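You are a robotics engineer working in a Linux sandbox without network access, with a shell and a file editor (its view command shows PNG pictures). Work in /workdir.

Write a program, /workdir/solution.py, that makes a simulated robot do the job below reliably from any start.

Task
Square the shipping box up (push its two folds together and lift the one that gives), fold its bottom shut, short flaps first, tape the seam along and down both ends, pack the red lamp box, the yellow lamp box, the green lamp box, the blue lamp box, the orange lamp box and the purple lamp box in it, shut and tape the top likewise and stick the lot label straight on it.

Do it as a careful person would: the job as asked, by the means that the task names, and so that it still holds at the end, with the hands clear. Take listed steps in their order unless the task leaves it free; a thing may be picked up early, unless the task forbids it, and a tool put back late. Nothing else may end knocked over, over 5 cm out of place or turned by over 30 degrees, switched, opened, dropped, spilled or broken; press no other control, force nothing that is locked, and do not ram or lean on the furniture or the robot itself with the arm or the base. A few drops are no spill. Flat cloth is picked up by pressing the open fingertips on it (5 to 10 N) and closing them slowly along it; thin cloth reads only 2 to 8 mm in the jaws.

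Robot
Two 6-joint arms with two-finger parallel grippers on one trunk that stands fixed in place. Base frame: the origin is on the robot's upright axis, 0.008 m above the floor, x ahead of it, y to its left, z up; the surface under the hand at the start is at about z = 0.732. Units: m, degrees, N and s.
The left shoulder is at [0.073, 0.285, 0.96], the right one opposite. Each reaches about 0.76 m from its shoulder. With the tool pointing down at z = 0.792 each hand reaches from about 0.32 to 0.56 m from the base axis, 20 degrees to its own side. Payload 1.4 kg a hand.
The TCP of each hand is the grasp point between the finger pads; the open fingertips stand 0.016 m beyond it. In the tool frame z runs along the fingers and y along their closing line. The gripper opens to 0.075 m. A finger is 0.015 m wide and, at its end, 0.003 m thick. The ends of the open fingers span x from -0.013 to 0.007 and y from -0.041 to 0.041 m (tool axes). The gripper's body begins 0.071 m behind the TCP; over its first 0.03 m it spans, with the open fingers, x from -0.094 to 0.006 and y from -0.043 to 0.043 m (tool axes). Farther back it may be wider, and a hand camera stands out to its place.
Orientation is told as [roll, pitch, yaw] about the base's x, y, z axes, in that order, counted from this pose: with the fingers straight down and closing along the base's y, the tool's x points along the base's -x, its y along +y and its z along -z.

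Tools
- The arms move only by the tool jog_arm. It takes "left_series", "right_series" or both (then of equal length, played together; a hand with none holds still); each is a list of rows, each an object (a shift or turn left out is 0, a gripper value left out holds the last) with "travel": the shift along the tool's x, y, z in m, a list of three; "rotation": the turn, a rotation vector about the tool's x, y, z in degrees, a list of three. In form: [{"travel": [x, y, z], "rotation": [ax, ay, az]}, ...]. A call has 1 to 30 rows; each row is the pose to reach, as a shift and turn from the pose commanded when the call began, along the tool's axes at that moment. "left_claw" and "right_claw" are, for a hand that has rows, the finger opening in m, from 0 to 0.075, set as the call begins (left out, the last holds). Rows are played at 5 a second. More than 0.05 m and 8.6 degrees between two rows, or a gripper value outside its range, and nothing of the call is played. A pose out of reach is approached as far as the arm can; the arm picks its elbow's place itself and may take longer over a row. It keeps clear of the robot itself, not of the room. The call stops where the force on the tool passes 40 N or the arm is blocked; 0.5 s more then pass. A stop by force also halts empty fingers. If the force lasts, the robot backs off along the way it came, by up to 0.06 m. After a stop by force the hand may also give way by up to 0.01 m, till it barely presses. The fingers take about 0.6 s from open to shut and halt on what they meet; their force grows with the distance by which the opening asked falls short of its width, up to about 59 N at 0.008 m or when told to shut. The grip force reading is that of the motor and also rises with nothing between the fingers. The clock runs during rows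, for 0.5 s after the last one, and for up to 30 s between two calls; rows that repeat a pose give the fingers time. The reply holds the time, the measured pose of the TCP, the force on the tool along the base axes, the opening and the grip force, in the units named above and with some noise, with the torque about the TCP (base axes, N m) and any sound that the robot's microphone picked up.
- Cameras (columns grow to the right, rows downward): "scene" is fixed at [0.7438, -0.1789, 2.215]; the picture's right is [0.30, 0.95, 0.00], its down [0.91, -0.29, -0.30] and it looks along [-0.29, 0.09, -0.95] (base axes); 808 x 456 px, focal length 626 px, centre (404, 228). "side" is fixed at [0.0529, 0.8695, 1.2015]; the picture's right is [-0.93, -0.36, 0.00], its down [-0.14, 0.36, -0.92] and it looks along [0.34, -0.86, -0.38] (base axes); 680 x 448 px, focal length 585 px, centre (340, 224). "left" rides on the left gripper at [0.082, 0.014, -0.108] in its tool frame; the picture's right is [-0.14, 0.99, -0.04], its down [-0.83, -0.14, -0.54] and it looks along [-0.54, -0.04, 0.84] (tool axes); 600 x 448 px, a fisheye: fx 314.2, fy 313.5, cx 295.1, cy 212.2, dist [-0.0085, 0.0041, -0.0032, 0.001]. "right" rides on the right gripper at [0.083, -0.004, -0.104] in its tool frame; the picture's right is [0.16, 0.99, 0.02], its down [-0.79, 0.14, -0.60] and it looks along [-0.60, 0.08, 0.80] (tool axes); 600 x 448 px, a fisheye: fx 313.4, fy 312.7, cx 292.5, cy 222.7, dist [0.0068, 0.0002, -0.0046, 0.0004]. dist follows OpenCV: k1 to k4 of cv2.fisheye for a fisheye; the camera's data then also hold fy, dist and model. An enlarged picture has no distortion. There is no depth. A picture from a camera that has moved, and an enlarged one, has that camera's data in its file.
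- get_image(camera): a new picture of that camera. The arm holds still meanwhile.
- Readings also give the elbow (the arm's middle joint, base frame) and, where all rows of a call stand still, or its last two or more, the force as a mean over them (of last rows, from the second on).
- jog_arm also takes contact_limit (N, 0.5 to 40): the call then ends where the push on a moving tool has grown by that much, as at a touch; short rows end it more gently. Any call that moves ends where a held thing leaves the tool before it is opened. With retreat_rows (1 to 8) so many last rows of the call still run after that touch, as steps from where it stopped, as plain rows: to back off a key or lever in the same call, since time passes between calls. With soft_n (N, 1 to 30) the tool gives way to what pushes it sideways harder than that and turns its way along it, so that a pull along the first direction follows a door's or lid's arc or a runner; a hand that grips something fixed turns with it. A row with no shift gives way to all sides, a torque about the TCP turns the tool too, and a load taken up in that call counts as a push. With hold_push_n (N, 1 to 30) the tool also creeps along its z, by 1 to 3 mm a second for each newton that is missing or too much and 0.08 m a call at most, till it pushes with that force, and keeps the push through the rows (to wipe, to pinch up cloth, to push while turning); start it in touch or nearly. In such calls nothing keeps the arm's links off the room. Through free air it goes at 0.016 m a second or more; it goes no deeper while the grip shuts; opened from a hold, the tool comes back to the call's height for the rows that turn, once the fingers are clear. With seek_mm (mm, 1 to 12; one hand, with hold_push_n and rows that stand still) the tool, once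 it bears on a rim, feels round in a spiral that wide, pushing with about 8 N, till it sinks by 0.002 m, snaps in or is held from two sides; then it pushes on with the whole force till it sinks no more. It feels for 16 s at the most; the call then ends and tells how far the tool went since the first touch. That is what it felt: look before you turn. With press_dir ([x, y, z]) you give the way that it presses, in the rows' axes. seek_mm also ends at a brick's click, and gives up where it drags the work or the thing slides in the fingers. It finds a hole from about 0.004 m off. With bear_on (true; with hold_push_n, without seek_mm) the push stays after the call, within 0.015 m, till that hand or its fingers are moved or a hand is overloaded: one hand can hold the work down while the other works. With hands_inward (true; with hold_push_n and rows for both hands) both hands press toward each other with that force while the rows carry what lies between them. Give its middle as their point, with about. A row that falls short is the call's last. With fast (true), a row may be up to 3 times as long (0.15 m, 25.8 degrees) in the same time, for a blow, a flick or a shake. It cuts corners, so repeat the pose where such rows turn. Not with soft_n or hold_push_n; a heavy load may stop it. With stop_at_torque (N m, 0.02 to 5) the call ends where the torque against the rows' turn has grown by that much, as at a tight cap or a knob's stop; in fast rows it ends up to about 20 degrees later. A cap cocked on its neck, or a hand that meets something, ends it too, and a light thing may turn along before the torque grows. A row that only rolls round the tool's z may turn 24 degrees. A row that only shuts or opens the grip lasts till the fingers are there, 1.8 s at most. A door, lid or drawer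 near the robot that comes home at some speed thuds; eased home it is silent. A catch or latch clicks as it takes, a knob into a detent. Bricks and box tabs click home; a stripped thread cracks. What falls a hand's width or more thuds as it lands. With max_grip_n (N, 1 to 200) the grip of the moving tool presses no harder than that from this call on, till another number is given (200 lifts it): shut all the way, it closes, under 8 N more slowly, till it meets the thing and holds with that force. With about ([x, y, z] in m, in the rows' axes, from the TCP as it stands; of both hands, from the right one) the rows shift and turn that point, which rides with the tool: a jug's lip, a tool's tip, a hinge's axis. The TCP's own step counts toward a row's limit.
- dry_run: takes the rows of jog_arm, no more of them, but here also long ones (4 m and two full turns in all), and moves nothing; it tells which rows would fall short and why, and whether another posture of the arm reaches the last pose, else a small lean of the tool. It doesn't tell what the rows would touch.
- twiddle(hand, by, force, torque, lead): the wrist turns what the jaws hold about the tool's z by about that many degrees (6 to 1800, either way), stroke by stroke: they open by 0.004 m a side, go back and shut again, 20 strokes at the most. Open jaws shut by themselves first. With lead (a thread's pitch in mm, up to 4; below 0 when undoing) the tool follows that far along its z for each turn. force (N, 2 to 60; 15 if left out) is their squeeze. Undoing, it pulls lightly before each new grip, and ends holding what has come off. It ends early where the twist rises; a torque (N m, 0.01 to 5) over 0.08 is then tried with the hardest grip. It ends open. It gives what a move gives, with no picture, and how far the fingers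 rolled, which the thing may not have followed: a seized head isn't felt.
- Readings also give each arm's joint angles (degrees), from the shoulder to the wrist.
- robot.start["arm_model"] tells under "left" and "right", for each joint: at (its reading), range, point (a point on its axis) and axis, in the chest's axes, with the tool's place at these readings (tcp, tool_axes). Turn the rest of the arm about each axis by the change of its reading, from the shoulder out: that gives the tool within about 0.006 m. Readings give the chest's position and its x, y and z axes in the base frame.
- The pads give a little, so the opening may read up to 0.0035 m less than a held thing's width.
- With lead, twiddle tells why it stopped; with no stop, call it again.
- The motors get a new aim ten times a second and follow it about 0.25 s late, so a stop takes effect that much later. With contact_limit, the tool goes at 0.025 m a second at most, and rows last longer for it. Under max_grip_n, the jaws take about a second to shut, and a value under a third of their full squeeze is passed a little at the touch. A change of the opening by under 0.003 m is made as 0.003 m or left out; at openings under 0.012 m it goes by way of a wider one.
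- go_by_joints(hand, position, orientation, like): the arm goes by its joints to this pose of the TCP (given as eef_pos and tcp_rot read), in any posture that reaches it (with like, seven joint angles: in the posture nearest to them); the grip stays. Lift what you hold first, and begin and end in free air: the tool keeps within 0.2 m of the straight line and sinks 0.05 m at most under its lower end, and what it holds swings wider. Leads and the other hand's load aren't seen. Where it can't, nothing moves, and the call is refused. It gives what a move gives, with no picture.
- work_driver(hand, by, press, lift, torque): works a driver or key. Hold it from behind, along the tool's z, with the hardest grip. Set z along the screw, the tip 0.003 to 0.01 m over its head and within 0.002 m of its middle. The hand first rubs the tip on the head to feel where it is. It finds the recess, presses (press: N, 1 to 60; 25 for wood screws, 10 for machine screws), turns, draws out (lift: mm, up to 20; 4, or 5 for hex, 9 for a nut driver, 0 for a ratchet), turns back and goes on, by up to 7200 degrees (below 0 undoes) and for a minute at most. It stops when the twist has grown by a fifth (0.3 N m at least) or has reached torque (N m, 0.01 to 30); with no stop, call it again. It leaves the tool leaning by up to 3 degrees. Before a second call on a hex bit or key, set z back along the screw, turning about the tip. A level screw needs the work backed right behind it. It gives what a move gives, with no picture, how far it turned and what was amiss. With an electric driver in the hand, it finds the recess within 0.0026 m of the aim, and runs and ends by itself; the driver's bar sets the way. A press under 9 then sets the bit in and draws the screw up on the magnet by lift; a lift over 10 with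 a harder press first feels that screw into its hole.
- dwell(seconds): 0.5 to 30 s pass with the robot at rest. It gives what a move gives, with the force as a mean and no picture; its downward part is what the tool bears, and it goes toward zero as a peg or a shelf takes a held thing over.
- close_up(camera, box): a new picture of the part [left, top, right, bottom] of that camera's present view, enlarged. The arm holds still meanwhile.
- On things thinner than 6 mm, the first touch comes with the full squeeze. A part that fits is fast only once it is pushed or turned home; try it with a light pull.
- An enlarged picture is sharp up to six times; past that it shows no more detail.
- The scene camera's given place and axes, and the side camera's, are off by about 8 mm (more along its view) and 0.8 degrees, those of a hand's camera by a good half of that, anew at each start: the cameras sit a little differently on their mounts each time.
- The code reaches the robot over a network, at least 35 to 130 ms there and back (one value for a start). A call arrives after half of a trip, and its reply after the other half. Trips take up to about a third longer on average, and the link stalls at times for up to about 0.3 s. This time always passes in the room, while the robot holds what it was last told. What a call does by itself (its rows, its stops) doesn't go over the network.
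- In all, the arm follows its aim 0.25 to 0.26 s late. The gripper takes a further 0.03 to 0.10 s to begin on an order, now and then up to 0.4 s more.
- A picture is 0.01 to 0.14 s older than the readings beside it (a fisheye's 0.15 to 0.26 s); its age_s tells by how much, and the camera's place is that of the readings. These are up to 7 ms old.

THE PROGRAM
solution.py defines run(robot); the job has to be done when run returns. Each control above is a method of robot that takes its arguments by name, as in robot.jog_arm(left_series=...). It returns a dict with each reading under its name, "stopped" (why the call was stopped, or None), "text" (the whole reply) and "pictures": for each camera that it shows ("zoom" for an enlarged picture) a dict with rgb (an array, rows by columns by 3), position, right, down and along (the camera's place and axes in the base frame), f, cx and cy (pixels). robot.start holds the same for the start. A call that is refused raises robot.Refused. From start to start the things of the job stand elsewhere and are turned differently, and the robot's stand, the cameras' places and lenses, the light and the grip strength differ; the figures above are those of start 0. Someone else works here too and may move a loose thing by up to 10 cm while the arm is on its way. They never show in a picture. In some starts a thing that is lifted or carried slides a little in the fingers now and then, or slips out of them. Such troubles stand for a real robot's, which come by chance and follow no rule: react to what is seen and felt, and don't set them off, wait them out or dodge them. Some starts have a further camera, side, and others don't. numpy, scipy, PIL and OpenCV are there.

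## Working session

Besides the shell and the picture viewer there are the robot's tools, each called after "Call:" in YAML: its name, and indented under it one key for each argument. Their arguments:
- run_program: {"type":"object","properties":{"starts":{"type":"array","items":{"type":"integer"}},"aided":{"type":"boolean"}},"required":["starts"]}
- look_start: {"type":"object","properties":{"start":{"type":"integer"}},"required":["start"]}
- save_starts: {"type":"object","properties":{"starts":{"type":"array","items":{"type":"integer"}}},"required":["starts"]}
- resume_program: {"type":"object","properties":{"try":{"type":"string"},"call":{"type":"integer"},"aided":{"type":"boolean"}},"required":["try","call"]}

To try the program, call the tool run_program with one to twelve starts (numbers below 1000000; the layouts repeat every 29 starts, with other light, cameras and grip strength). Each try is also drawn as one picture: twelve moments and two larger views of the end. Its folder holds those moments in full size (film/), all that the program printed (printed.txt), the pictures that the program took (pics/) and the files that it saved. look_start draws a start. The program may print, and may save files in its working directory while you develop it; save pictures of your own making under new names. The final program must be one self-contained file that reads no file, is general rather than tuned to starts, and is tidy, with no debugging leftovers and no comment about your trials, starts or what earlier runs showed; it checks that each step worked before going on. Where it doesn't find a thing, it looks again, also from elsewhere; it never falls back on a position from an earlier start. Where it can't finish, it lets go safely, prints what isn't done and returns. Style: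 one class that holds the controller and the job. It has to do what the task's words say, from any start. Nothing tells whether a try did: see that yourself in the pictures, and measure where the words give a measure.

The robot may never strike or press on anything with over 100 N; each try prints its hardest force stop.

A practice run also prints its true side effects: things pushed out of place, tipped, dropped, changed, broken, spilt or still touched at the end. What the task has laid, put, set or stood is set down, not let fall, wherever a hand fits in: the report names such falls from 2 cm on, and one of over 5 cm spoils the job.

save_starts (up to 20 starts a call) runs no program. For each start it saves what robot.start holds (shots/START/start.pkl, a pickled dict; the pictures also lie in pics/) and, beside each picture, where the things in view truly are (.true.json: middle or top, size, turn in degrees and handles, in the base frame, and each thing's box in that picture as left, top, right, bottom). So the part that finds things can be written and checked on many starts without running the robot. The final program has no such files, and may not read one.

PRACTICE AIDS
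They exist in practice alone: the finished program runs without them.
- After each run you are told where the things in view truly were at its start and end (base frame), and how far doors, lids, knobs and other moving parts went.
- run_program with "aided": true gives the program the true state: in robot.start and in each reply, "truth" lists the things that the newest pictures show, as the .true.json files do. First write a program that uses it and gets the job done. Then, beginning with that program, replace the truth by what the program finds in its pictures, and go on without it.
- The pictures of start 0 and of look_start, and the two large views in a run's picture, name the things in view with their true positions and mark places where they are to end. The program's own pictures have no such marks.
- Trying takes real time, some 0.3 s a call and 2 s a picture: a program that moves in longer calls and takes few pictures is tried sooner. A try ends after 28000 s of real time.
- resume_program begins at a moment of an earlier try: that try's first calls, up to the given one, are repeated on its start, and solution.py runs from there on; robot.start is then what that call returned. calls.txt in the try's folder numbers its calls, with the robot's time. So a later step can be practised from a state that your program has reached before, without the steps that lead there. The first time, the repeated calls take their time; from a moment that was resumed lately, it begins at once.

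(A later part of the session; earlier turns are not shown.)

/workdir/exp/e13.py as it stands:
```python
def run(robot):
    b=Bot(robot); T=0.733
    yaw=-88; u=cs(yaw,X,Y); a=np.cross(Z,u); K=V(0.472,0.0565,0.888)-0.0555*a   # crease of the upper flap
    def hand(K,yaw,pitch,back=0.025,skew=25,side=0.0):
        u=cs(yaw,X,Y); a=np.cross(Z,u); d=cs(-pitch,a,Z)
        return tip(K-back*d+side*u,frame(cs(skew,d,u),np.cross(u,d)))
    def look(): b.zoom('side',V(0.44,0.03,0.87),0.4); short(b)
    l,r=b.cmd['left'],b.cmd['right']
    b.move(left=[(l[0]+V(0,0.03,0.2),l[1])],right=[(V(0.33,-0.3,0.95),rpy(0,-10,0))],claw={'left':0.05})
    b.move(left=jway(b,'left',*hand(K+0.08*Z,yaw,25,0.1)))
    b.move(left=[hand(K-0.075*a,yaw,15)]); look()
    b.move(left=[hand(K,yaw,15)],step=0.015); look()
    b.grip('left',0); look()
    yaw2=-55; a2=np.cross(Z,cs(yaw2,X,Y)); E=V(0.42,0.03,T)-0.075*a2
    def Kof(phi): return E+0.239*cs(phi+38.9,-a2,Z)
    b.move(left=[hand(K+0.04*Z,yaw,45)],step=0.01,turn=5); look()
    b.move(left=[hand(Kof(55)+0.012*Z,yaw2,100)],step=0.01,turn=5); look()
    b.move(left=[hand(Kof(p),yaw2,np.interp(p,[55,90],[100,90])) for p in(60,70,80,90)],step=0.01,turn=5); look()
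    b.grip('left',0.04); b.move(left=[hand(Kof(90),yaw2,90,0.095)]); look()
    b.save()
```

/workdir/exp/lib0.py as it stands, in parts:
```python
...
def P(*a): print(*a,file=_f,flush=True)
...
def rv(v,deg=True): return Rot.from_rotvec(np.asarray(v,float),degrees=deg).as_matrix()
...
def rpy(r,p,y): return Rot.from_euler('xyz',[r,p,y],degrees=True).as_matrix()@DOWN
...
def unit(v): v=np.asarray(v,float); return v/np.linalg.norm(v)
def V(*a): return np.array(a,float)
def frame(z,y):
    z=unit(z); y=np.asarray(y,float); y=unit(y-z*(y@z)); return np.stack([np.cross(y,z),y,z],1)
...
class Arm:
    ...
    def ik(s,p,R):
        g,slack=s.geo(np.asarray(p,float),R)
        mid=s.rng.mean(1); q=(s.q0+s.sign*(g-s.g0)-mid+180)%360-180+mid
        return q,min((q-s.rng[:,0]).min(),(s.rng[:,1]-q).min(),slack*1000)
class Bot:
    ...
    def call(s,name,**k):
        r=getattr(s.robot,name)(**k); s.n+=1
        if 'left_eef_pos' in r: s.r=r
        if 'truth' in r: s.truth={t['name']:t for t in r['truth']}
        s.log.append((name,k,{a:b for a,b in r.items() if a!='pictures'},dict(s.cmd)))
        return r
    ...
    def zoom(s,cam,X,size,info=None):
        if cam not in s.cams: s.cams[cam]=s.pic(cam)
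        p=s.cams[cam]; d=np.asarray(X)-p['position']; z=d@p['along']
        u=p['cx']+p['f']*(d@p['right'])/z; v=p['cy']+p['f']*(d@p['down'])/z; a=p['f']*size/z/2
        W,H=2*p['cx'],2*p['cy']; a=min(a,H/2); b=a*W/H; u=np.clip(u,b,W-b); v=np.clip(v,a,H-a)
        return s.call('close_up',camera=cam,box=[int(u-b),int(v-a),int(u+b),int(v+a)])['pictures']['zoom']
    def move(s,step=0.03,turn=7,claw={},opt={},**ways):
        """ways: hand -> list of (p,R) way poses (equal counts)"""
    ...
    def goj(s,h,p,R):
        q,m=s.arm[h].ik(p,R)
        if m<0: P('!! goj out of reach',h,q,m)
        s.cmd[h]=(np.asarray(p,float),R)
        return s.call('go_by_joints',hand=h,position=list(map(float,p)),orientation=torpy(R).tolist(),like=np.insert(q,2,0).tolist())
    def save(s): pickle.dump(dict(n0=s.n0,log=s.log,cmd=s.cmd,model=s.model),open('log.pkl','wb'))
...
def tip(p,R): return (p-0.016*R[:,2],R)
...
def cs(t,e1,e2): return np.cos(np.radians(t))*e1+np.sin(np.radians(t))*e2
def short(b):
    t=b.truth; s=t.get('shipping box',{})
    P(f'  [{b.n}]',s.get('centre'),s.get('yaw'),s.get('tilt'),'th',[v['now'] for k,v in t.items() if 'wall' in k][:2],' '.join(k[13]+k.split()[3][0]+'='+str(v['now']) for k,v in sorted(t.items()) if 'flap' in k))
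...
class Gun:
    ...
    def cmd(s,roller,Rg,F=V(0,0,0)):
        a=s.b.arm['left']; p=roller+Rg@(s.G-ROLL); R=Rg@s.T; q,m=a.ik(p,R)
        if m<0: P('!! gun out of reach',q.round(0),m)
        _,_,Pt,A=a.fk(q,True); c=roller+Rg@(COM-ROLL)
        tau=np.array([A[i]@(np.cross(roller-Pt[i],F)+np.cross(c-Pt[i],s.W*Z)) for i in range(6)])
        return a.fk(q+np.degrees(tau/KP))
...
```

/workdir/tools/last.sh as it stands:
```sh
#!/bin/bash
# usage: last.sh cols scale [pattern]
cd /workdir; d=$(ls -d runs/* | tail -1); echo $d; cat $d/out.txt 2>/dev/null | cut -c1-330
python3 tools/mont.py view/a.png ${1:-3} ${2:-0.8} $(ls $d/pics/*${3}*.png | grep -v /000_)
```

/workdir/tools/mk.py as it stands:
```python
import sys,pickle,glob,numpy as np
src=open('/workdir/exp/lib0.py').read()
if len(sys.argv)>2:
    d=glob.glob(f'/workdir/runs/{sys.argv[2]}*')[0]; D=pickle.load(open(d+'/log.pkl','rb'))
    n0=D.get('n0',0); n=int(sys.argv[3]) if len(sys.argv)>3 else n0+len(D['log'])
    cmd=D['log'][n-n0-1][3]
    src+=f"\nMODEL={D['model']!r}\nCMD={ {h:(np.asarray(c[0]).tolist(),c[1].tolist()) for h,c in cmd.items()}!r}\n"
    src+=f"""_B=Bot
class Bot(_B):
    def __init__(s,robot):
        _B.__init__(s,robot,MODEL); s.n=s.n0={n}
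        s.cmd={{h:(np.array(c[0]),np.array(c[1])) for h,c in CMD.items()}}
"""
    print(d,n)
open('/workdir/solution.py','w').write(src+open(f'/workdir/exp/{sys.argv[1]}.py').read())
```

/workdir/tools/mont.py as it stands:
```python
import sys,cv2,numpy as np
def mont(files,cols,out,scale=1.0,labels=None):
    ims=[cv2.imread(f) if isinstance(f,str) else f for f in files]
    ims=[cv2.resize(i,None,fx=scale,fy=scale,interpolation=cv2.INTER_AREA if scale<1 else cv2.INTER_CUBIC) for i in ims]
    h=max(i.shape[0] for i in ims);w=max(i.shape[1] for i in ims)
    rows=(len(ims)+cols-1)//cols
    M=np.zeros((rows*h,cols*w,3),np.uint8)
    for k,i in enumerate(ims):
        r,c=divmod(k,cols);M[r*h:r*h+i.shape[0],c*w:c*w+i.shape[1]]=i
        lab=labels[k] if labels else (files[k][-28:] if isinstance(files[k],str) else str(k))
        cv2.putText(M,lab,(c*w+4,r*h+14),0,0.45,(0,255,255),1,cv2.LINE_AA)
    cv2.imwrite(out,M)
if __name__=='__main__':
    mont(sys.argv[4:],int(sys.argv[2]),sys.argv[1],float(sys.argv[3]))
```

Call:
resume_program:
  try: "019_start3"
  call: 36
  aided: true

```text
start 3: the program ran to its end; ended at 79 s after 18 calls; force stops 0; side effects: small carton back bottom is still touched; picture: runs/021_start3/film.png
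truly, at the start (base frame, m): shipping box middle [0.472, 0.069, 0.735], turned -88.0 degrees; red lamp box middle [0.316, -0.224, 0.777], turned 42.0 degrees; shipping box inside top [0.423, 0.068, 0.811], turned -88.0 degrees; yellow lamp box middle [0.383, -0.257, 0.777], turned -160.0 degrees; green lamp box middle [0.384, -0.418, 0.777], turned -133.0 degrees; blue lamp box middle [0.371, -0.509, 0.777], turned 38.0 degrees; orange lamp box middle [0.493, -0.281, 0.777], turned 177.0 degrees; purple lamp box middle [0.378, -0.332, 0.777], turned -2.0 degrees; lot label middle [0.499, 0.501, 0.808], turned -67.0 degrees; shipping box front bottom flap middle [0.379, 0.066, 0.735], turned to 0.0 degrees (shut 90.0, open 0.0); shipping box back bottom flap middle [0.383, -0.083, 0.744], turned to 0.0 degrees (shut 90.0, open 0.0); shipping box left bottom flap middle [0.382, 0.102, 0.741], turned to 0.0 degrees (shut 90.0, open 0.0); shipping box back wall middle [0.477, -0.081, 0.744], turned to 178.0 degrees (shut 90.0, open 0.0); shipping box left wall middle [0.471, 0.104, 0.741], turned to 2.0 degrees (shut 90.0, open 0.0); shipping box back top flap middle [0.57, -0.078, 0.744], turned to 0.0 degrees (shut 90.0, open 0.0); shipping box left top flap middle [0.561, 0.107, 0.741], turned to 0.0 degrees (shut 90.0, open 0.0)
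truly, at the end (base frame, m): shipping box middle [0.419, 0.014, 0.848], turned -54.0 degrees; red lamp box middle [0.316, -0.224, 0.777], turned 42.0 degrees; shipping box inside top [0.455, 0.04, 0.928], turned -54.0 degrees; yellow lamp box middle [0.383, -0.257, 0.777], turned -160.0 degrees; green lamp box middle [0.384, -0.418, 0.777], turned -133.0 degrees; blue lamp box middle [0.371, -0.509, 0.777], turned 38.0 degrees; orange lamp box middle [0.493, -0.281, 0.777], turned 177.0 degrees; purple lamp box middle [0.378, -0.332, 0.777], turned -2.0 degrees; lot label middle [0.499, 0.501, 0.808], turned -67.0 degrees; shipping box back bottom flap middle [0.518, 0.056, 1.007], turned to -24.1 degrees (shut 90.0, open 0.0); shipping box left bottom flap middle [0.38, 0.108, 0.963], turned to -0.0 degrees (shut 90.0, open 0.0); shipping box back wall middle [0.541, 0.073, 0.92], turned to 99.5 degrees (shut 90.0, open 0.0); shipping box front bottom flap middle [0.383, -0.013, 0.93], turned to 0.0 degrees (shut 90.0, open 0.0); shipping box right bottom flap middle [0.512, -0.072, 0.963], turned to -0.0 degrees (shut 90.0, open 0.0); shipping box left wall middle [0.415, 0.134, 0.884], turned to 80.5 degrees (shut 90.0, open 0.0); shipping box right wall middle [0.546, -0.047, 0.884], turned to 80.5 degrees (shut 90.0, open 0.0)
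truly, parts that move: shipping box front bottom flap turns from 90 (shut) to 0 (open) degrees: 0 at the start, 0 to 0 on the way, 0 at the end; shipping box back bottom flap turns from 90 (shut) to 0 (open) degrees: 0 at the start, -68.7 to 0.1 on the way, -24.1 at the end; shipping box left bottom flap turns from 90 (shut) to 0 (open) degrees: 0 at the start, 0 to 0 on the way, -0 at the end; shipping box back wall turns from 90 (shut) to 0 (open) degrees: 178 at the start, 88.3 to 178 on the way, 99.5 at the end; shipping box left wall turns from 90 (shut) to 0 (open) degrees: 2 at the start, 2 to 91.7 on the way, 80.5 at the end; shipping box back top flap turns from 90 (shut) to 0 (open) degrees: 0 at the start, 0 to 0 on the way, 0 at the end; shipping box left top flap turns from 90 (shut) to 0 (open) degrees: 0 at the start, 0 to 0 on the way, 0 at the end; shipping box right wall turns from 90 (shut) to 0 (open) degrees: 91.7 at the start, 79.3 to 91.7 on the way, 80.5 at the end
```

```bash
cd /workdir && tools/last.sh 4 0.65 zoom
```

```text
runs/021_start3
  [41] [0.472, 0.052, 0.735] -88.0 0 th [88.3, 91.7] bb=0.0 bt=0.0 fb=0.0 lb=-0.0 rb=-0.0
  [43] [0.492, 0.054, 0.735] -87.0 0 th [88.5, 91.5] bb=0.1 fb=0.0 lb=-0.0 rb=-0.0
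  [45] [0.487, 0.053, 0.743] -87.0 5 th [90.4, 89.6] bb=-6.7 fb=0.0 lb=-0.0 rb=-0.0
  [47] [0.455, 0.05, 0.772] -86.0 19 th [91.4, 88.6] bb=-17.3 fb=0.0 lb=-0.0 rb=-0.0
  [49] [0.364, -0.019, 0.787] -56.0 25 th [93.0, 87.0] bb=-68.7 bt=0.0 lb=-0.0 rb=-0.0
  [51] [0.424, 0.017, 0.85] -54.0 69 th [100.7, 79.3] bb=-9.5 fb=0.0 lb=-0.0 rb=-0.0
  [54] [0.419, 0.014, 0.848] -54.0 62 th [99.5, 80.5] bb=-24.1 fb=0.0 lb=-0.0 rb=-0.0
```

View /workdir/view/a.png

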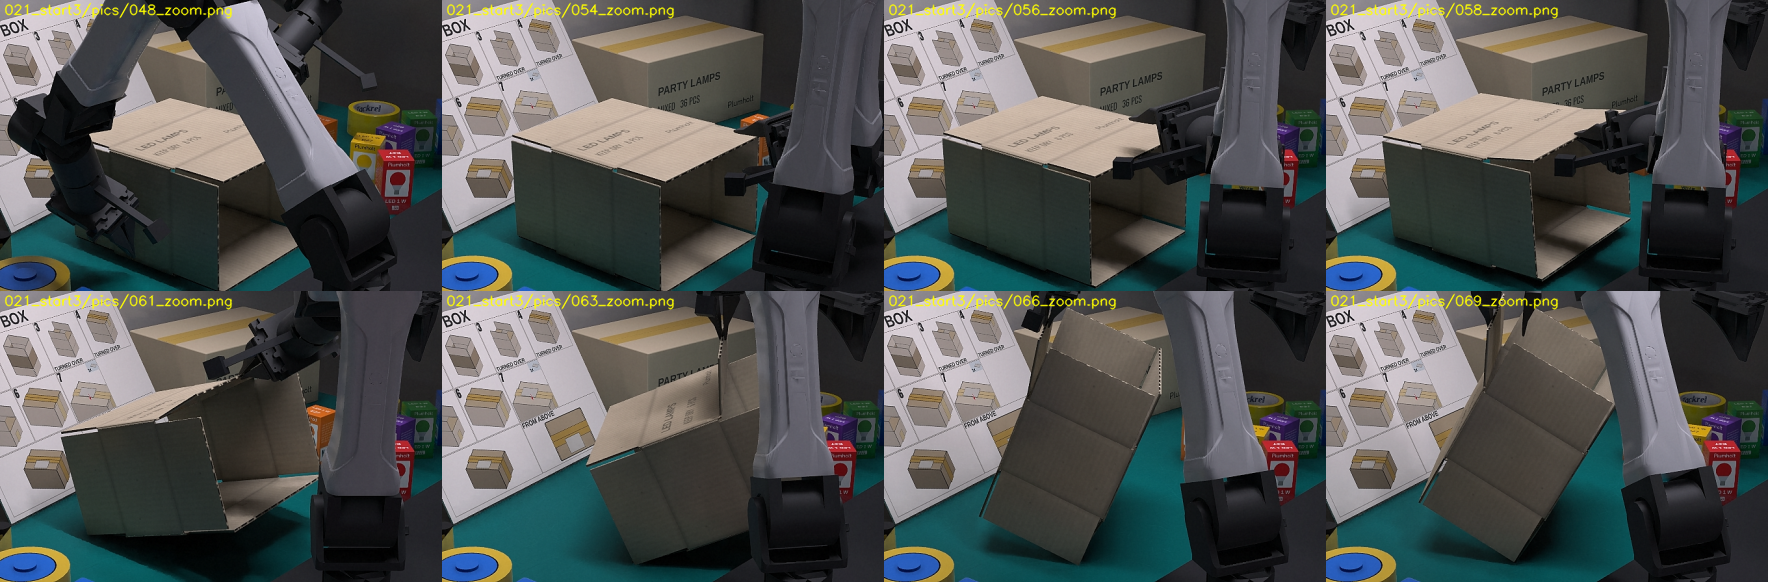

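```bash
cd /workdir && python3 - <<'EOF'
s=open('exp/e13.py').read()
s=s.replace('back=0.025,skew=25','back=0.028,skew=12')
s=s.replace("b.move(left=[hand(K+0.04*Z,yaw,45)],step=0.01,turn=5); look()\n    b.move(left=[hand(Kof(55)+0.012*Z,yaw2,100)],step=0.01,turn=5); look()",
"b.move(left=[hand(K+0.07*Z,yaw,55),hand(Kof(48)+0.03*Z,yaw2,95)],step=0.012,turn=6); look()")
s=s.replace("for p in(60,70,80,90)],step=0.01,turn=5); look()","for p in(60,70)],step=0.01,turn=5); look(); b.move(left=[hand(Kof(p),yaw2,90) for p in(80,90)],step=0.01,turn=5); look()")
s=s.replace("[100,90]","[95,90]").replace("0.095)]","0.11)]")
open('exp/e13.py','w').write(s)
EOF
python3 tools/mk.py e13 019 && python3 tools/dry.py 3 | cut -c1-70
```

```text
/workdir/runs/019_start3 36
1 arms 295 lamps 70 margin 17 29 [-2. 32. 69. 71. 62.  1.] [  0.   0. 
2 arms 214 lamps 113 margin 19 29 [ 70.  -8. 131.   8. 141. -51.] [  0
3 arms 221 lamps 113 margin 24 29 [ 74.  18. 151. -49. 150. -60.] [  0
5 arms 221 lamps 113 margin 24 29 [ 60.  24. 146. -58. 137. -70.] [  0
7 arms 227 lamps 113 margin 29 29 [ 60.  24. 146. -58. 137. -70.] [  0
9 arms 174 lamps 113 margin -16 29 [ 46.  51.  14. 104.  83.  -8.] [  
11 arms 178 lamps 113 margin -16 29 [ 36.  50.  26.  94.  83. -19.] [ 
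13 arms 214 lamps 113 margin -4 29 [ 29.  55.  27.  88.  85. -26.] [  
15 arms 244 lamps 113 margin 0 29 [ 29.  55.  27.  88.  85. -26.] [  0
16 arms 248 lamps 113 margin -41 29 [ 29.  54.  14. 102.  85. -26.] [ 
```

Call:
resume_program:
  try: "019_start3"
  call: 36
  aided: true

```text
start 3: the program ran to its end; ended at 78 s after 18 calls; force stops 0; side effects: none; picture: runs/022_start3/film.png
truly, at the start (base frame, m): shipping box middle [0.472, 0.069, 0.735], turned -88.0 degrees; red lamp box middle [0.316, -0.224, 0.777], turned 42.0 degrees; shipping box inside top [0.423, 0.068, 0.811], turned -88.0 degrees; yellow lamp box middle [0.383, -0.257, 0.777], turned -160.0 degrees; green lamp box middle [0.384, -0.418, 0.777], turned -133.0 degrees; blue lamp box middle [0.371, -0.509, 0.777], turned 38.0 degrees; orange lamp box middle [0.493, -0.281, 0.777], turned 177.0 degrees; purple lamp box middle [0.378, -0.332, 0.777], turned -2.0 degrees; lot label middle [0.499, 0.501, 0.808], turned -67.0 degrees; shipping box front bottom flap middle [0.379, 0.066, 0.735], turned to 0.0 degrees (shut 90.0, open 0.0); shipping box back bottom flap middle [0.383, -0.083, 0.744], turned to 0.0 degrees (shut 90.0, open 0.0); shipping box left bottom flap middle [0.382, 0.102, 0.741], turned to 0.0 degrees (shut 90.0, open 0.0); shipping box back wall middle [0.477, -0.081, 0.744], turned to 178.0 degrees (shut 90.0, open 0.0); shipping box left wall middle [0.471, 0.104, 0.741], turned to 2.0 degrees (shut 90.0, open 0.0); shipping box back top flap middle [0.57, -0.078, 0.744], turned to 0.0 degrees (shut 90.0, open 0.0); shipping box left top flap middle [0.561, 0.107, 0.741], turned to 0.0 degrees (shut 90.0, open 0.0)
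truly, at the end (base frame, m): shipping box middle [0.372, -0.009, 0.864], turned -59.0 degrees; red lamp box middle [0.316, -0.224, 0.777], turned 42.0 degrees; shipping box inside top [0.438, 0.03, 0.914], turned -59.0 degrees; yellow lamp box middle [0.383, -0.257, 0.777], turned -160.0 degrees; green lamp box middle [0.384, -0.418, 0.777], turned -133.0 degrees; blue lamp box middle [0.371, -0.509, 0.777], turned 38.0 degrees; orange lamp box middle [0.493, -0.281, 0.777], turned 177.0 degrees; purple lamp box middle [0.378, -0.332, 0.777], turned -2.0 degrees; lot label middle [0.499, 0.501, 0.808], turned -67.0 degrees; shipping box back bottom flap middle [0.507, 0.062, 0.958], turned to 0.5 degrees (shut 90.0, open 0.0); shipping box back wall middle [0.508, 0.063, 0.864], turned to 92.9 degrees (shut 90.0, open 0.0); shipping box right bottom flap middle [0.497, -0.07, 0.954], turned to -0.0 degrees (shut 90.0, open 0.0); shipping box left bottom flap middle [0.383, 0.123, 0.954], turned to -0.0 degrees (shut 90.0, open 0.0); shipping box front bottom flap middle [0.372, -0.009, 0.958], turned to 0.0 degrees (shut 90.0, open 0.0); shipping box right wall middle [0.497, -0.07, 0.864], turned to 87.1 degrees (shut 90.0, open 0.0); shipping box left wall middle [0.383, 0.123, 0.864], turned to 87.1 degrees (shut 90.0, open 0.0)
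truly, parts that move: shipping box front bottom flap turns from 90 (shut) to 0 (open) degrees: 0 at the start, 0 to 0 on the way, 0 at the end; shipping box back bottom flap turns from 90 (shut) to 0 (open) degrees: 0 at the start, -35.7 to 9.4 on the way, 0.5 at the end; shipping box left bottom flap turns from 90 (shut) to 0 (open) degrees: 0 at the start, 0 to 0 on the way, -0 at the end; shipping box back wall turns from 90 (shut) to 0 (open) degrees: 178 at the start, 88.3 to 178 on the way, 92.9 at the end; shipping box left wall turns from 90 (shut) to 0 (open) degrees: 2 at the start, 2 to 91.7 on the way, 87.1 at the end; shipping box back top flap turns from 90 (shut) to 0 (open) degrees: 0 at the start, 0 to 0 on the way, 0 at the end; shipping box left top flap turns from 90 (shut) to 0 (open) degrees: 0 at the start, 0 to 0 on the way, 0 at the end; shipping box right wall turns from 90 (shut) to 0 (open) degrees: 91.7 at the start, 84.5 to 91.7 on the way, 87.1 at the end
```

```bash
cd /workdir && tools/last.sh 4 0.65 zoom
```

```text
runs/022_start3
  [41] [0.472, 0.052, 0.735] -88.0 0 th [88.3, 91.7] bb=0.0 bt=0.0 fb=0.0 lb=-0.0 rb=-0.0
  [43] [0.479, 0.053, 0.735] -88.0 0 th [88.5, 91.5] bb=0.0 fb=0.0 lb=-0.0 rb=-0.0
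  [45] [0.476, 0.052, 0.741] -87.0 4 th [88.8, 91.2] bb=-8.9 fb=0.0 lb=-0.0 rb=-0.0
!! out of reach left 16 17 [ 46.  51.  14. 104.  83.  -8.] -16.2
  [47] [0.302, -0.038, 0.829] -61.0 47 th [95.5, 84.5] bb=-35.7 fb=0.0 lb=-0.0 rb=-0.0
!! out of reach left 0 11 [ 45.  51.  14. 104.  83.  -9.] -15.7
  [49] [0.346, -0.022, 0.853] -61.0 73 th [89.4, 90.6] bb=-7.6 fb=0.0 lb=-0.0 rb=-0.0
!! out of reach left 0 9 [ 35.  50.  27.  92.  84. -20.] -4.4
  [51] [0.378, -0.006, 0.868] -59.0 91 th [92.9, 87.1] bb=9.4 fb=0.0 lb=-0.0 rb=-0.0
!! out of reach left 2 3 [ 29.  54.  14. 102.  85. -26.] -40.7
  [54] [0.372, -0.009, 0.864] -59.0 90 th [92.9, 87.1] bb=0.5 fb=0.0 lb=-0.0 rb=-0.0
```

View /workdir/view/a.png

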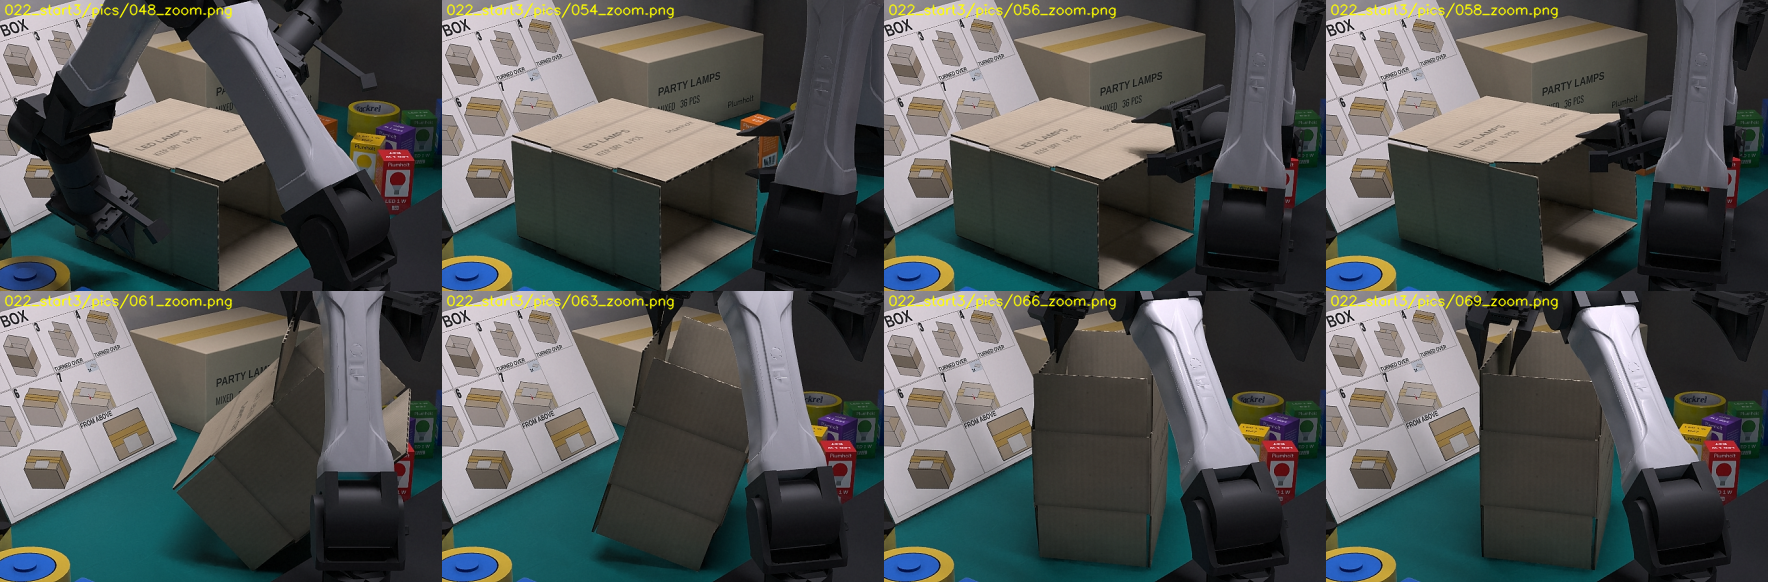

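```bash
cd /workdir
cat > exp/e14.py <<'EOF'
def run(robot):
    b=Bot(robot); T=0.733
    yaw=-59; u=cs(yaw,X,Y); a=np.cross(Z,u); c=V(0.440,0.027,T+0.1835)
    def look(): b.zoom('side',c,0.3); short(b)
    b.goj('left',V(0.38,0.16,1.06),rpy(0,-30,-25))
    def sf(h,ang,r=0.05):
        s=1 if h=='right' else -1; p=c+s*0.112*u+r*cs(ang,Z,-s*u)-0.004*cs(ang+90,Z,-s*u)
        t=np.interp(ang,[0,90],[40,20])
        if h=='left': return tip(p,frame(-cs(t,Z,-u),a))
        return tip(p-0.02*a,rv(u*15)@frame(-cs(t,Z,u),-u))
    b.move(left=sf('left',-30,0.11),right=sf('right',-30,0.09),claw={'left':0,'right':0})
    def both(angs): b.move(left=[sf('left',x) for x in angs],right=[sf('right',x) for x in angs],step=0.012)
    both([-20,0,20,40,60,80,100]); look()
    b.call('dwell',seconds=4)
    both([80,60,40]); look()
    b.call('dwell',seconds=10); look()
    both([60,80,100,120,135]); look()
    b.call('dwell',seconds=4)
    both([120,100,80,60,40]); look()
    b.call('dwell',seconds=10); look()
    b.save()
EOF
python3 tools/mk.py e14 022 && python3 tools/dry.py 3 | cut -c1-110
```

```text
/workdir/runs/022_start3 54
2 arms 315 lamps 120 margin 29 -47 [ 13. -12. 110.  51.  62. -39.] [  9.  63.  14. 107.  48. -29.]
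3 arms 52 lamps 173 margin 37 -43 [ 31.  22.  89.  50.  81. -27.] [26. 45. 56. 66. 69. -5.]
6 arms 57 lamps 190 margin 37 1 [ 26.   9. 100.  45.  74. -29.] [ 20.  55.  31.  87.  57. -13.]
10 arms 52 lamps 157 margin 37 7 [ 30.  21.  97.  44.  80. -27.] [25. 45. 62. 60. 69. -6.]
13 arms 52 lamps 162 margin 37 1 [ 26.   9. 100.  45.  74. -29.] [ 20.  55.  31.  87.  57. -13.]
```

Call:
resume_program:
  try: "022_start3"
  call: 54
  aided: true

```text
start 3: the program ran to its end; ended at 123 s after 17 calls; force stops 0; side effects: small carton left bottom is still touched; small carton right bottom is still touched; picture: runs/023_start3/film.png
truly, at the start (base frame, m): shipping box middle [0.472, 0.069, 0.735], turned -88.0 degrees; red lamp box middle [0.316, -0.224, 0.777], turned 42.0 degrees; shipping box inside top [0.423, 0.068, 0.811], turned -88.0 degrees; yellow lamp box middle [0.383, -0.257, 0.777], turned -160.0 degrees; green lamp box middle [0.384, -0.418, 0.777], turned -133.0 degrees; blue lamp box middle [0.371, -0.509, 0.777], turned 38.0 degrees; orange lamp box middle [0.493, -0.281, 0.777], turned 177.0 degrees; purple lamp box middle [0.378, -0.332, 0.777], turned -2.0 degrees; lot label middle [0.499, 0.501, 0.808], turned -67.0 degrees; shipping box front bottom flap middle [0.379, 0.066, 0.735], turned to 0.0 degrees (shut 90.0, open 0.0); shipping box back bottom flap middle [0.383, -0.083, 0.744], turned to 0.0 degrees (shut 90.0, open 0.0); shipping box left bottom flap middle [0.382, 0.102, 0.741], turned to 0.0 degrees (shut 90.0, open 0.0); shipping box back wall middle [0.477, -0.081, 0.744], turned to 178.0 degrees (shut 90.0, open 0.0); shipping box left wall middle [0.471, 0.104, 0.741], turned to 2.0 degrees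 (shut 90.0, open 0.0); shipping box back top flap middle [0.57, -0.078, 0.744], turned to 0.0 degrees (shut 90.0, open 0.0); shipping box left top flap middle [0.561, 0.107, 0.741], turned to 0.0 degrees (shut 90.0, open 0.0)
truly, at the end (base frame, m): shipping box middle [0.36, -0.023, 0.864], turned -42.0 degrees; red lamp box middle [0.316, -0.224, 0.777], turned 42.0 degrees; shipping box inside top [0.412, 0.034, 0.914], turned -42.0 degrees; yellow lamp box middle [0.383, -0.257, 0.777], turned -160.0 degrees; green lamp box middle [0.384, -0.418, 0.777], turned -133.0 degrees; blue lamp box middle [0.371, -0.509, 0.777], turned 38.0 degrees; orange lamp box middle [0.493, -0.281, 0.777], turned 177.0 degrees; purple lamp box middle [0.378, -0.332, 0.777], turned -2.0 degrees; lot label middle [0.499, 0.501, 0.808], turned -67.0 degrees; shipping box left bottom flap middle [0.353, 0.072, 0.954], turned to 8.5 degrees (shut 90.0, open 0.0); shipping box right bottom flap middle [0.514, -0.073, 0.954], turned to 1.5 degrees (shut 90.0, open 0.0); shipping box front bottom flap middle [0.359, -0.024, 0.958], turned to -2.0 degrees (shut 90.0, open 0.0); shipping box right wall middle [0.515, -0.074, 0.864], turned to 60.3 degrees (shut 90.0, open 0.0); shipping box back bottom flap middle [0.507, 0.028, 0.958], turned to -3.7 degrees (shut 90.0, open 0.0); shipping box left wall middle [0.351, 0.077, 0.864], turned to 60.3 degrees (shut 90.0, open 0.0); shipping box back wall middle [0.505, 0.026, 0.864], turned to 119.7 degrees (shut 90.0, open 0.0)
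truly, parts that move: shipping box front bottom flap turns from 90 (shut) to 0 (open) degrees: 0 at the start, -12.7 to 0 on the way, -2 at the end; shipping box back bottom flap turns from 90 (shut) to 0 (open) degrees: 0 at the start, -35.7 to 9.4 on the way, -3.7 at the end; shipping box left bottom flap turns from 90 (shut) to 0 (open) degrees: 0 at the start, 0 to 20.9 on the way, 8.5 at the end; shipping box back wall turns from 90 (shut) to 0 (open) degrees: 178 at the start, 88.3 to 178 on the way, 119.7 at the end; shipping box left wall turns from 90 (shut) to 0 (open) degrees: 2 at the start, 2 to 91.7 on the way, 60.3 at the end; shipping box back top flap turns from 90 (shut) to 0 (open) degrees: 0 at the start, 0 to 0 on the way, 0 at the end; shipping box left top flap turns from 90 (shut) to 0 (open) degrees: 0 at the start, 0 to 0.2 on the way, 0.2 at the end; shipping box right wall turns from 90 (shut) to 0 (open) degrees: 91.7 at the start, 49.3 to 91.7 on the way, 60.3 at the end
```

```bash
cd /workdir && tools/last.sh 4 0.6 zoom
```

```text
runs/023_start3
!! out of reach right 8 9 [  9.  63.  14. 107.  48. -29.] -46.9
!! out of reach right 0 18 [ 10.  64.  14. 106.  48. -28.] -42.7
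  [59] [0.372, -0.01, 0.864] -54.0 90 th [61.4, 61.4] bb=-3.8 fb=-8.0 lb=20.1 rb=12.3
  [62] [0.361, -0.015, 0.864] -49.0 90 th [61.1, 61.1] bb=-3.7 fb=-2.0 lb=8.6 rb=2.4
  [64] [0.361, -0.015, 0.864] -49.0 90 th [61.1, 61.1] bb=-3.7 fb=-2.0 lb=8.6 rb=2.4
  [66] [0.368, -0.005, 0.863] -45.0 89 th [49.3, 49.3] bb=-7.7 fb=-12.7 lb=20.9 rb=9.6
  [69] [0.36, -0.023, 0.864] -42.0 90 th [60.3, 60.3] bb=-3.7 fb=-2.0 lb=8.5 rb=1.5
  [71] [0.36, -0.023, 0.864] -42.0 90 th [60.3, 60.3] bb=-3.7 fb=-2.0 lb=8.5 rb=1.5
```

View /workdir/view/a.png

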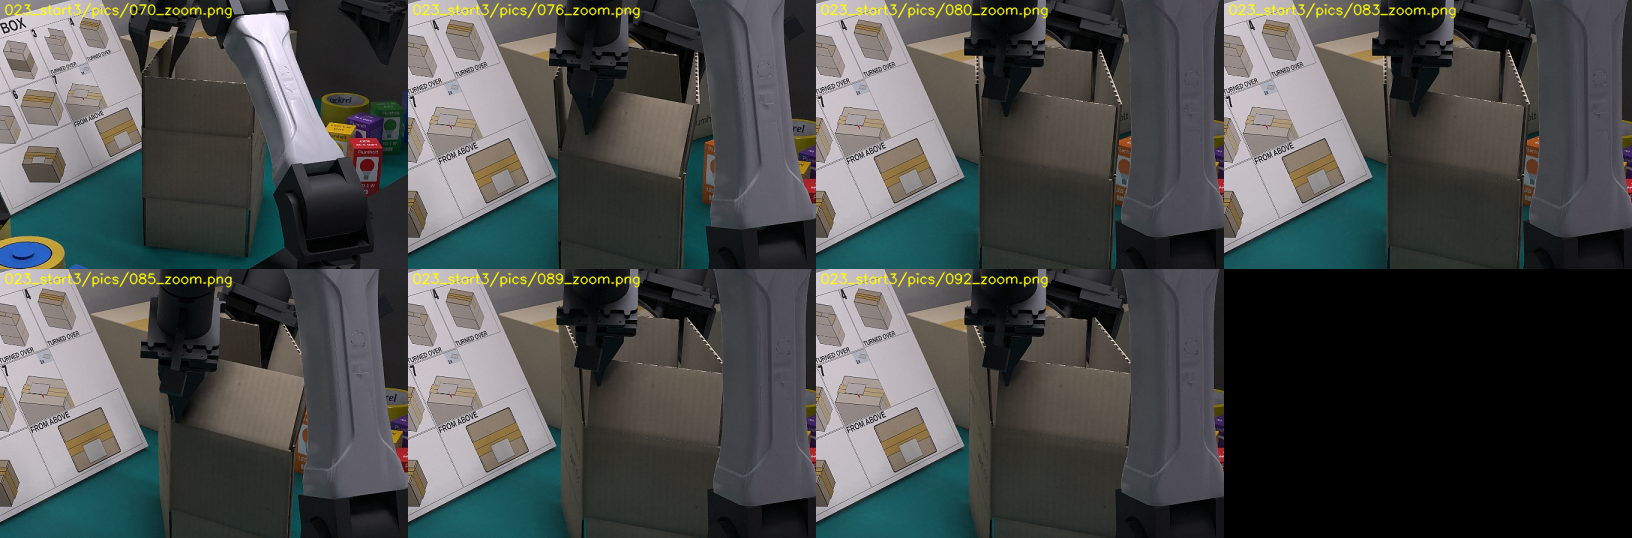

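```bash
cd /workdir && cat >> exp/lib0.py <<'EOF'
def reach(b,h,p,R,m=6):
    a=b.arm[h]; best=None
    for d in range(0,60,2):
        W=p+R@a.w-a.P[0]; n=unit(np.cross(W,Z)); x=tip(p,rv(n*d)@R); g=a.ik(*x)[1]
        if g>=m: return x
        if best is None or g>best[0]: best=(g,x)
    return best[1]
EOF
cat > exp/e14.py <<'EOF'
def run(robot):
    b=Bot(robot); T=0.733
    yaw=-59; u=cs(yaw,X,Y); a=np.cross(Z,u); c=V(0.440,0.027,T+0.1835)
    def look(): b.zoom('side',c,0.3); short(b)
    b.goj('left',V(0.38,0.16,1.06),rpy(0,-30,-25))
    def sf(h,ang,r=0.05):
        s=1 if h=='right' else -1; p=c+s*0.112*u+r*cs(ang,Z,-s*u)-0.004*cs(ang+90,Z,-s*u)
        t=np.interp(ang,[0,90],[15,15])
        if h=='left': return reach(b,h,p,frame(-cs(t+25,Z,-u),a))
        return reach(b,h,p,rv(u*20)@frame(-cs(t,Z,u),-u))
    b.move(left=sf('left',-30,0.11),right=sf('right',-30,0.07),claw={'left':0.04,'right':0})
    def both(angs): b.move(left=[sf('left',x) for x in angs],right=[sf('right',x) for x in angs],step=0.012)
    both([-20,0,20,40]); look()
    both([60,80,100]); look()
    b.call('dwell',seconds=4)
    both([80,60,40,20]); look()
    b.call('dwell',seconds=10); look()
    both([40,60,80,100,120,135]); look()
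    b.call('dwell',seconds=4)
    both([120,100,80,60,40]); look()
    b.call('dwell',seconds=10); look()
    b.save()
EOF
python3 tools/mk.py e14 022 && python3 tools/dry.py 3 | cut -c1-110
```

```text
/workdir/runs/022_start3 54
2 arms 277 lamps 118 margin 29 11 [ 13. -12. 110.  51.  62. -39.] [ 18.  47.  38.  76.  71. -13.]
3 arms 123 lamps 200 margin 39 7 [ 24.   2. 110.  33.  68. -28.] [26. 46. 43. 73. 73. -5.]
5 arms 81 lamps 182 margin 56 18 [ 26.   8. 114.  22.  69. -27.] [28. 43. 59. 59. 74. -3.]
8 arms 83 lamps 190 margin 52 10 [ 22.  -1. 111.  36.  67. -30.] [24. 48. 37. 77. 73. -7.]
12 arms 81 lamps 157 margin 54 13 [ 25.   9. 121.  16.  69. -28.] [27. 43. 64. 53. 74. -4.]
15 arms 81 lamps 162 margin 55 15 [ 24.   2. 110.  33.  68. -28.] [26. 46. 43. 73. 73. -5.]
```

Call:
resume_program:
  try: "022_start3"
  call: 54
  aided: true

```text
start 3: the program ran to its end; ended at 125 s after 19 calls; force stops 0; side effects: none; picture: runs/024_start3/film.png
truly, at the start (base frame, m): shipping box middle [0.472, 0.069, 0.735], turned -88.0 degrees; red lamp box middle [0.316, -0.224, 0.777], turned 42.0 degrees; shipping box inside top [0.423, 0.068, 0.811], turned -88.0 degrees; yellow lamp box middle [0.383, -0.257, 0.777], turned -160.0 degrees; green lamp box middle [0.384, -0.418, 0.777], turned -133.0 degrees; blue lamp box middle [0.371, -0.509, 0.777], turned 38.0 degrees; orange lamp box middle [0.493, -0.281, 0.777], turned 177.0 degrees; purple lamp box middle [0.378, -0.332, 0.777], turned -2.0 degrees; lot label middle [0.499, 0.501, 0.808], turned -67.0 degrees; shipping box front bottom flap middle [0.379, 0.066, 0.735], turned to 0.0 degrees (shut 90.0, open 0.0); shipping box back bottom flap middle [0.383, -0.083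, 0.744], turned to 0.0 degrees (shut 90.0, open 0.0); shipping box left bottom flap middle [0.382, 0.102, 0.741], turned to 0.0 degrees (shut 90.0, open 0.0); shipping box back wall middle [0.477, -0.081, 0.744], turned to 178.0 degrees (shut 90.0, open 0.0); shipping box left wall middle [0.471, 0.104, 0.741], turned to 2.0 degrees (shut 90.0, open 0.0); shipping box back top flap middle [0.57, -0.078, 0.744], turned to 0.0 degrees (shut 90.0, open 0.0); shipping box left top flap middle [0.561, 0.107, 0.741], turned to 0.0 degrees (shut 90.0, open 0.0)
truly, at the end (base frame, m): shipping box middle [0.341, 0.015, 0.864], turned -56.0 degrees; red lamp box middle [0.316, -0.224, 0.777], turned 42.0 degrees; shipping box inside top [0.405, 0.057, 0.914], turned -56.0 degrees; yellow lamp box middle [0.383, -0.257, 0.777], turned -160.0 degrees; green lamp box middle [0.384, -0.418, 0.777], turned -133.0 degrees; blue lamp box middle [0.371, -0.509, 0.777], turned 38.0 degrees; orange lamp box middle [0.493, -0.281, 0.777], turned 177.0 degrees; purple lamp box middle [0.378, -0.332, 0.777], turned -2.0 degrees; lot label middle [0.499, 0.501, 0.808], turned -67.0 degrees; shipping box right bottom flap middle [0.467, -0.036, 0.954], turned to 1.5 degrees (shut 90.0, open 0.0); shipping box left bottom flap middle [0.361, 0.122, 0.937], turned to 57.2 degrees (shut 90.0, open 0.0); shipping box back bottom flap middle [0.47, 0.097, 0.958], turned to 0.5 degrees (shut 90.0, open 0.0); shipping box front bottom flap middle [0.341, 0.015, 0.958], turned to -0.5 degrees (shut 90.0, open 0.0); shipping box right wall middle [0.468, -0.037, 0.864], turned to 88.7 degrees (shut 90.0, open 0.0); shipping box left wall middle [0.344, 0.149, 0.864], turned to 88.7 degrees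 (shut 90.0, open 0.0); shipping box back wall middle [0.47, 0.097, 0.864], turned to 91.3 degrees (shut 90.0, open 0.0)
truly, parts that move: shipping box front bottom flap turns from 90 (shut) to 0 (open) degrees: 0 at the start, -0.5 to 0 on the way, -0.5 at the end; shipping box back bottom flap turns from 90 (shut) to 0 (open) degrees: 0 at the start, 0 to 0.5 on the way, 0.5 at the end; shipping box left bottom flap turns from 90 (shut) to 0 (open) degrees: 0 at the start, 0 to 99.6 on the way, 57.2 at the end; shipping box back wall turns from 90 (shut) to 0 (open) degrees: 178 at the start, 91.3 to 178 on the way, 91.3 at the end; shipping box left wall turns from 90 (shut) to 0 (open) degrees: 2 at the start, 2 to 88.7 on the way, 88.7 at the end; shipping box back top flap turns from 90 (shut) to 0 (open) degrees: 0 at the start, 0 to 0 on the way, 0 at the end; shipping box left top flap turns from 90 (shut) to 0 (open) degrees: 0 at the start, 0 to 0.2 on the way, 0.2 at the end; shipping box right bottom flap turns from 90 (shut) to 0 (open) degrees: -0 at the start, -0 to 11.2 on the way, 1.5 at the end
```

```bash
cd /workdir && tools/last.sh 4 0.6 zoom
```

```text
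runs/024_start3
  [59] [0.372, -0.023, 0.864] -55.0 90 th [87.0, 87.0] bb=0.5 fb=0.0 lb=14.0 rb=8.7
  [61] [0.374, -0.023, 0.864] -55.0 90 th [87.1, 87.1] bb=0.5 fb=-0.4 lb=68.6 rb=11.2
  [64] [0.359, -0.01, 0.864] -56.0 90 th [88.7, 88.7] bb=0.5 fb=-0.5 lb=38.5 rb=1.5
  [66] [0.359, -0.01, 0.864] -56.0 90 th [88.7, 88.7] bb=0.5 fb=-0.5 lb=38.5 rb=1.5
  [68] [0.357, -0.002, 0.864] -55.0 90 th [88.0, 88.0] bb=0.5 fb=-0.5 lb=99.6 rb=4.6
  [71] [0.341, 0.015, 0.864] -56.0 90 th [88.7, 88.7] bb=0.5 fb=-0.5 lb=57.2 rb=1.5
  [73] [0.341, 0.015, 0.864] -56.0 90 th [88.7, 88.7] bb=0.5 fb=-0.5 lb=57.2 rb=1.5
```

View /workdir/view/a.png

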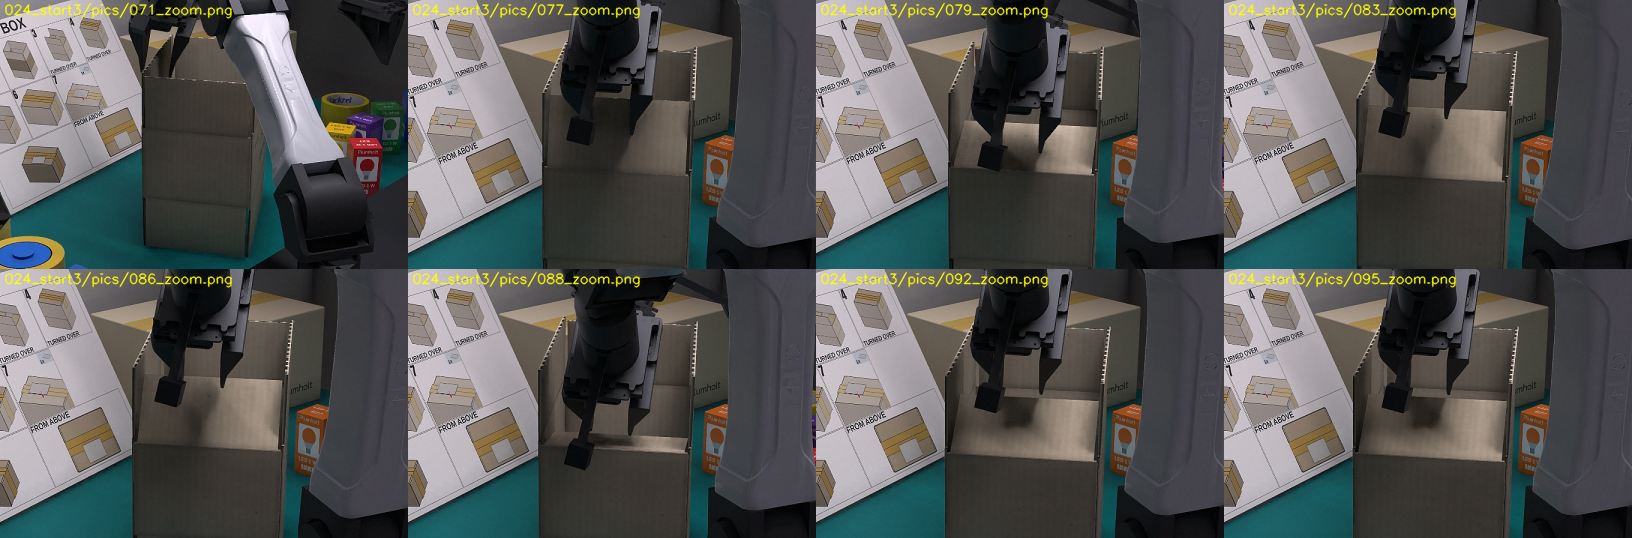

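```bash
cd /workdir && cat > exp/e15.py <<'EOF'
def run(robot):
    b=Bot(robot); T=0.733
    yaw=-56; u=cs(yaw,X,Y); a=np.cross(Z,u); c=V(0.406,0.056,T+0.1835)
    def look(): b.zoom('side',c,0.3); short(b)
    l=b.cmd['left']; r=b.cmd['right']
    b.move(left=[(l[0]+0.05*Z-0.03*u,l[1]),(l[0]+0.09*Z,l[1])],right=[(r[0]+0.04*u,r[1]),tip(c+0.15*u-0.14*a+0.07*Z,rpy(0,-10,20))],claw={'left':0})
    R=frame(-cs(45,Z,-u),a); K=c+0.112*u
    def far(al): return tip(K+0.075*cs(al,Z,-u)+0.03*R[:,2]-0.007*R[:,0] if al<45 else K+0.045*cs(al,Z,-u)-0.006*cs(al+90,Z,-u),R if al<45 else frame(-cs(np.interp(al,[45,100],[45,30]),Z,-u),a))
    s=far(0); b.move(left=[(s[0]+0.06*Z,R)]); b.move(left=[far(x) for x in(0,15,30,44)],step=0.012); look()
    b.move(left=[far(x) for x in(60,80,100)],step=0.012); look()
    b.move(left=[far(x) for x in(80,60,44)]+[(s[0]+0.06*Z-0.05*u,R),(s[0]+0.1*Z-0.2*u,R)]); look()
    R2=frame(-Z,-u); K2=c-0.077*a+0.004*Z
    def near(al): return tip(K2+0.075*cs(al,Z,a)-0.03*Z-0.035*a if al<42 else K2+0.04*cs(al,Z,a)-0.008*cs(al+90,Z,a),R2)
    s=near(0); b.move(right=[(s[0]+0.02*Z-0.02*a,R2)]); b.move(right=[near(x) for x in(0,15)],step=0.012); look()
    b.move(right=[near(x) for x in(30,41)],step=0.012); look()
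    b.move(right=[near(x) for x in(60,75,90)],step=0.012); look()
    b.save()
EOF
python3 tools/mk.py e15 024 && python3 tools/dry.py 3 | cut -c1-110
```

```text
/workdir/runs/024_start3 73
1 arms 143 lamps 168 margin 34 8 [ 24.   3.  89.  54.  68. -28.] [26. 17. 79. 74. 91.  6.]
2 arms 13 lamps 171 margin 30 14 [ 37.  34.  53.  49.  77. -14.] [26. 17. 79. 74. 91.  6.]
3 arms 8 lamps 171 margin 38 14 [ 35.  21.  92.  24.  75. -15.] [26. 17. 79. 74. 91.  6.]
5 arms 29 lamps 171 margin 47 14 [ 36.  30.  81.  41.  80. -18.] [26. 17. 79. 74. 91.  6.]
7 arms 28 lamps 171 margin 36 14 [ 23.  -7.  94.  52.  68. -24.] [26. 17. 79. 74. 91.  6.]
9 arms 12 lamps 176 margin 36 -2 [ 23.  -7.  94.  52.  68. -24.] [48. 34. 56. 90. 90. 14.]
10 arms 11 lamps 209 margin 36 -5 [ 23.  -7.  94.  52.  68. -24.] [47. 45. 41. 93. 90. 13.]
12 arms 11 lamps 194 margin 36 -16 [ 23.  -7.  94.  52.  68. -24.] [ 46.  62.  14. 104.  90.  12.]
14 arms 12 lamps 188 margin 36 -18 [ 23.  -7.  94.  52.  68. -24.] [ 46.  65.  14. 101.  90.  12.]
```

```bash
cd /workdir && sed -i 's/tip(c+0.15\*u-0.14\*a+0.07\*Z,rpy(0,-10,20))/tip(c+0.2*u-0.14*a+0.09*Z,rpy(0,-15,20))/; s/(s\[0\]+0.1\*Z-0.2\*u,R)/(s[0]+0.1*Z-0.24*u+0.06*a,R)/; s/R2=frame(-Z,-u)/R2=rv(u*12)@frame(-Z,-u)/; s/-0.03\*Z-0.035\*a/-0.03*Z-0.025*a/' exp/e15.py; python3 tools/mk.py e15 024 && python3 tools/dry.py 3 | cut -c1-50
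```

```text
/workdir/runs/024_start3 73
1 arms 143 lamps 177 margin 34 8 [ 24.   3.  89.  
2 arms 50 lamps 185 margin 30 15 [ 37.  34.  53.  
3 arms 30 lamps 185 margin 38 15 [ 35.  21.  92.  
5 arms 81 lamps 185 margin 47 15 [ 36.  30.  81.  
7 arms 73 lamps 185 margin 29 15 [  9.  -3.  90.  
9 arms 91 lamps 184 margin 29 14 [  9.  -3.  90.  
10 arms 73 lamps 213 margin 29 15 [  9.  -3.  90. 
12 arms 62 lamps 215 margin 29 14 [  9.  -3.  90. 
14 arms 60 lamps 213 margin 29 12 [  9.  -3.  90. 
```

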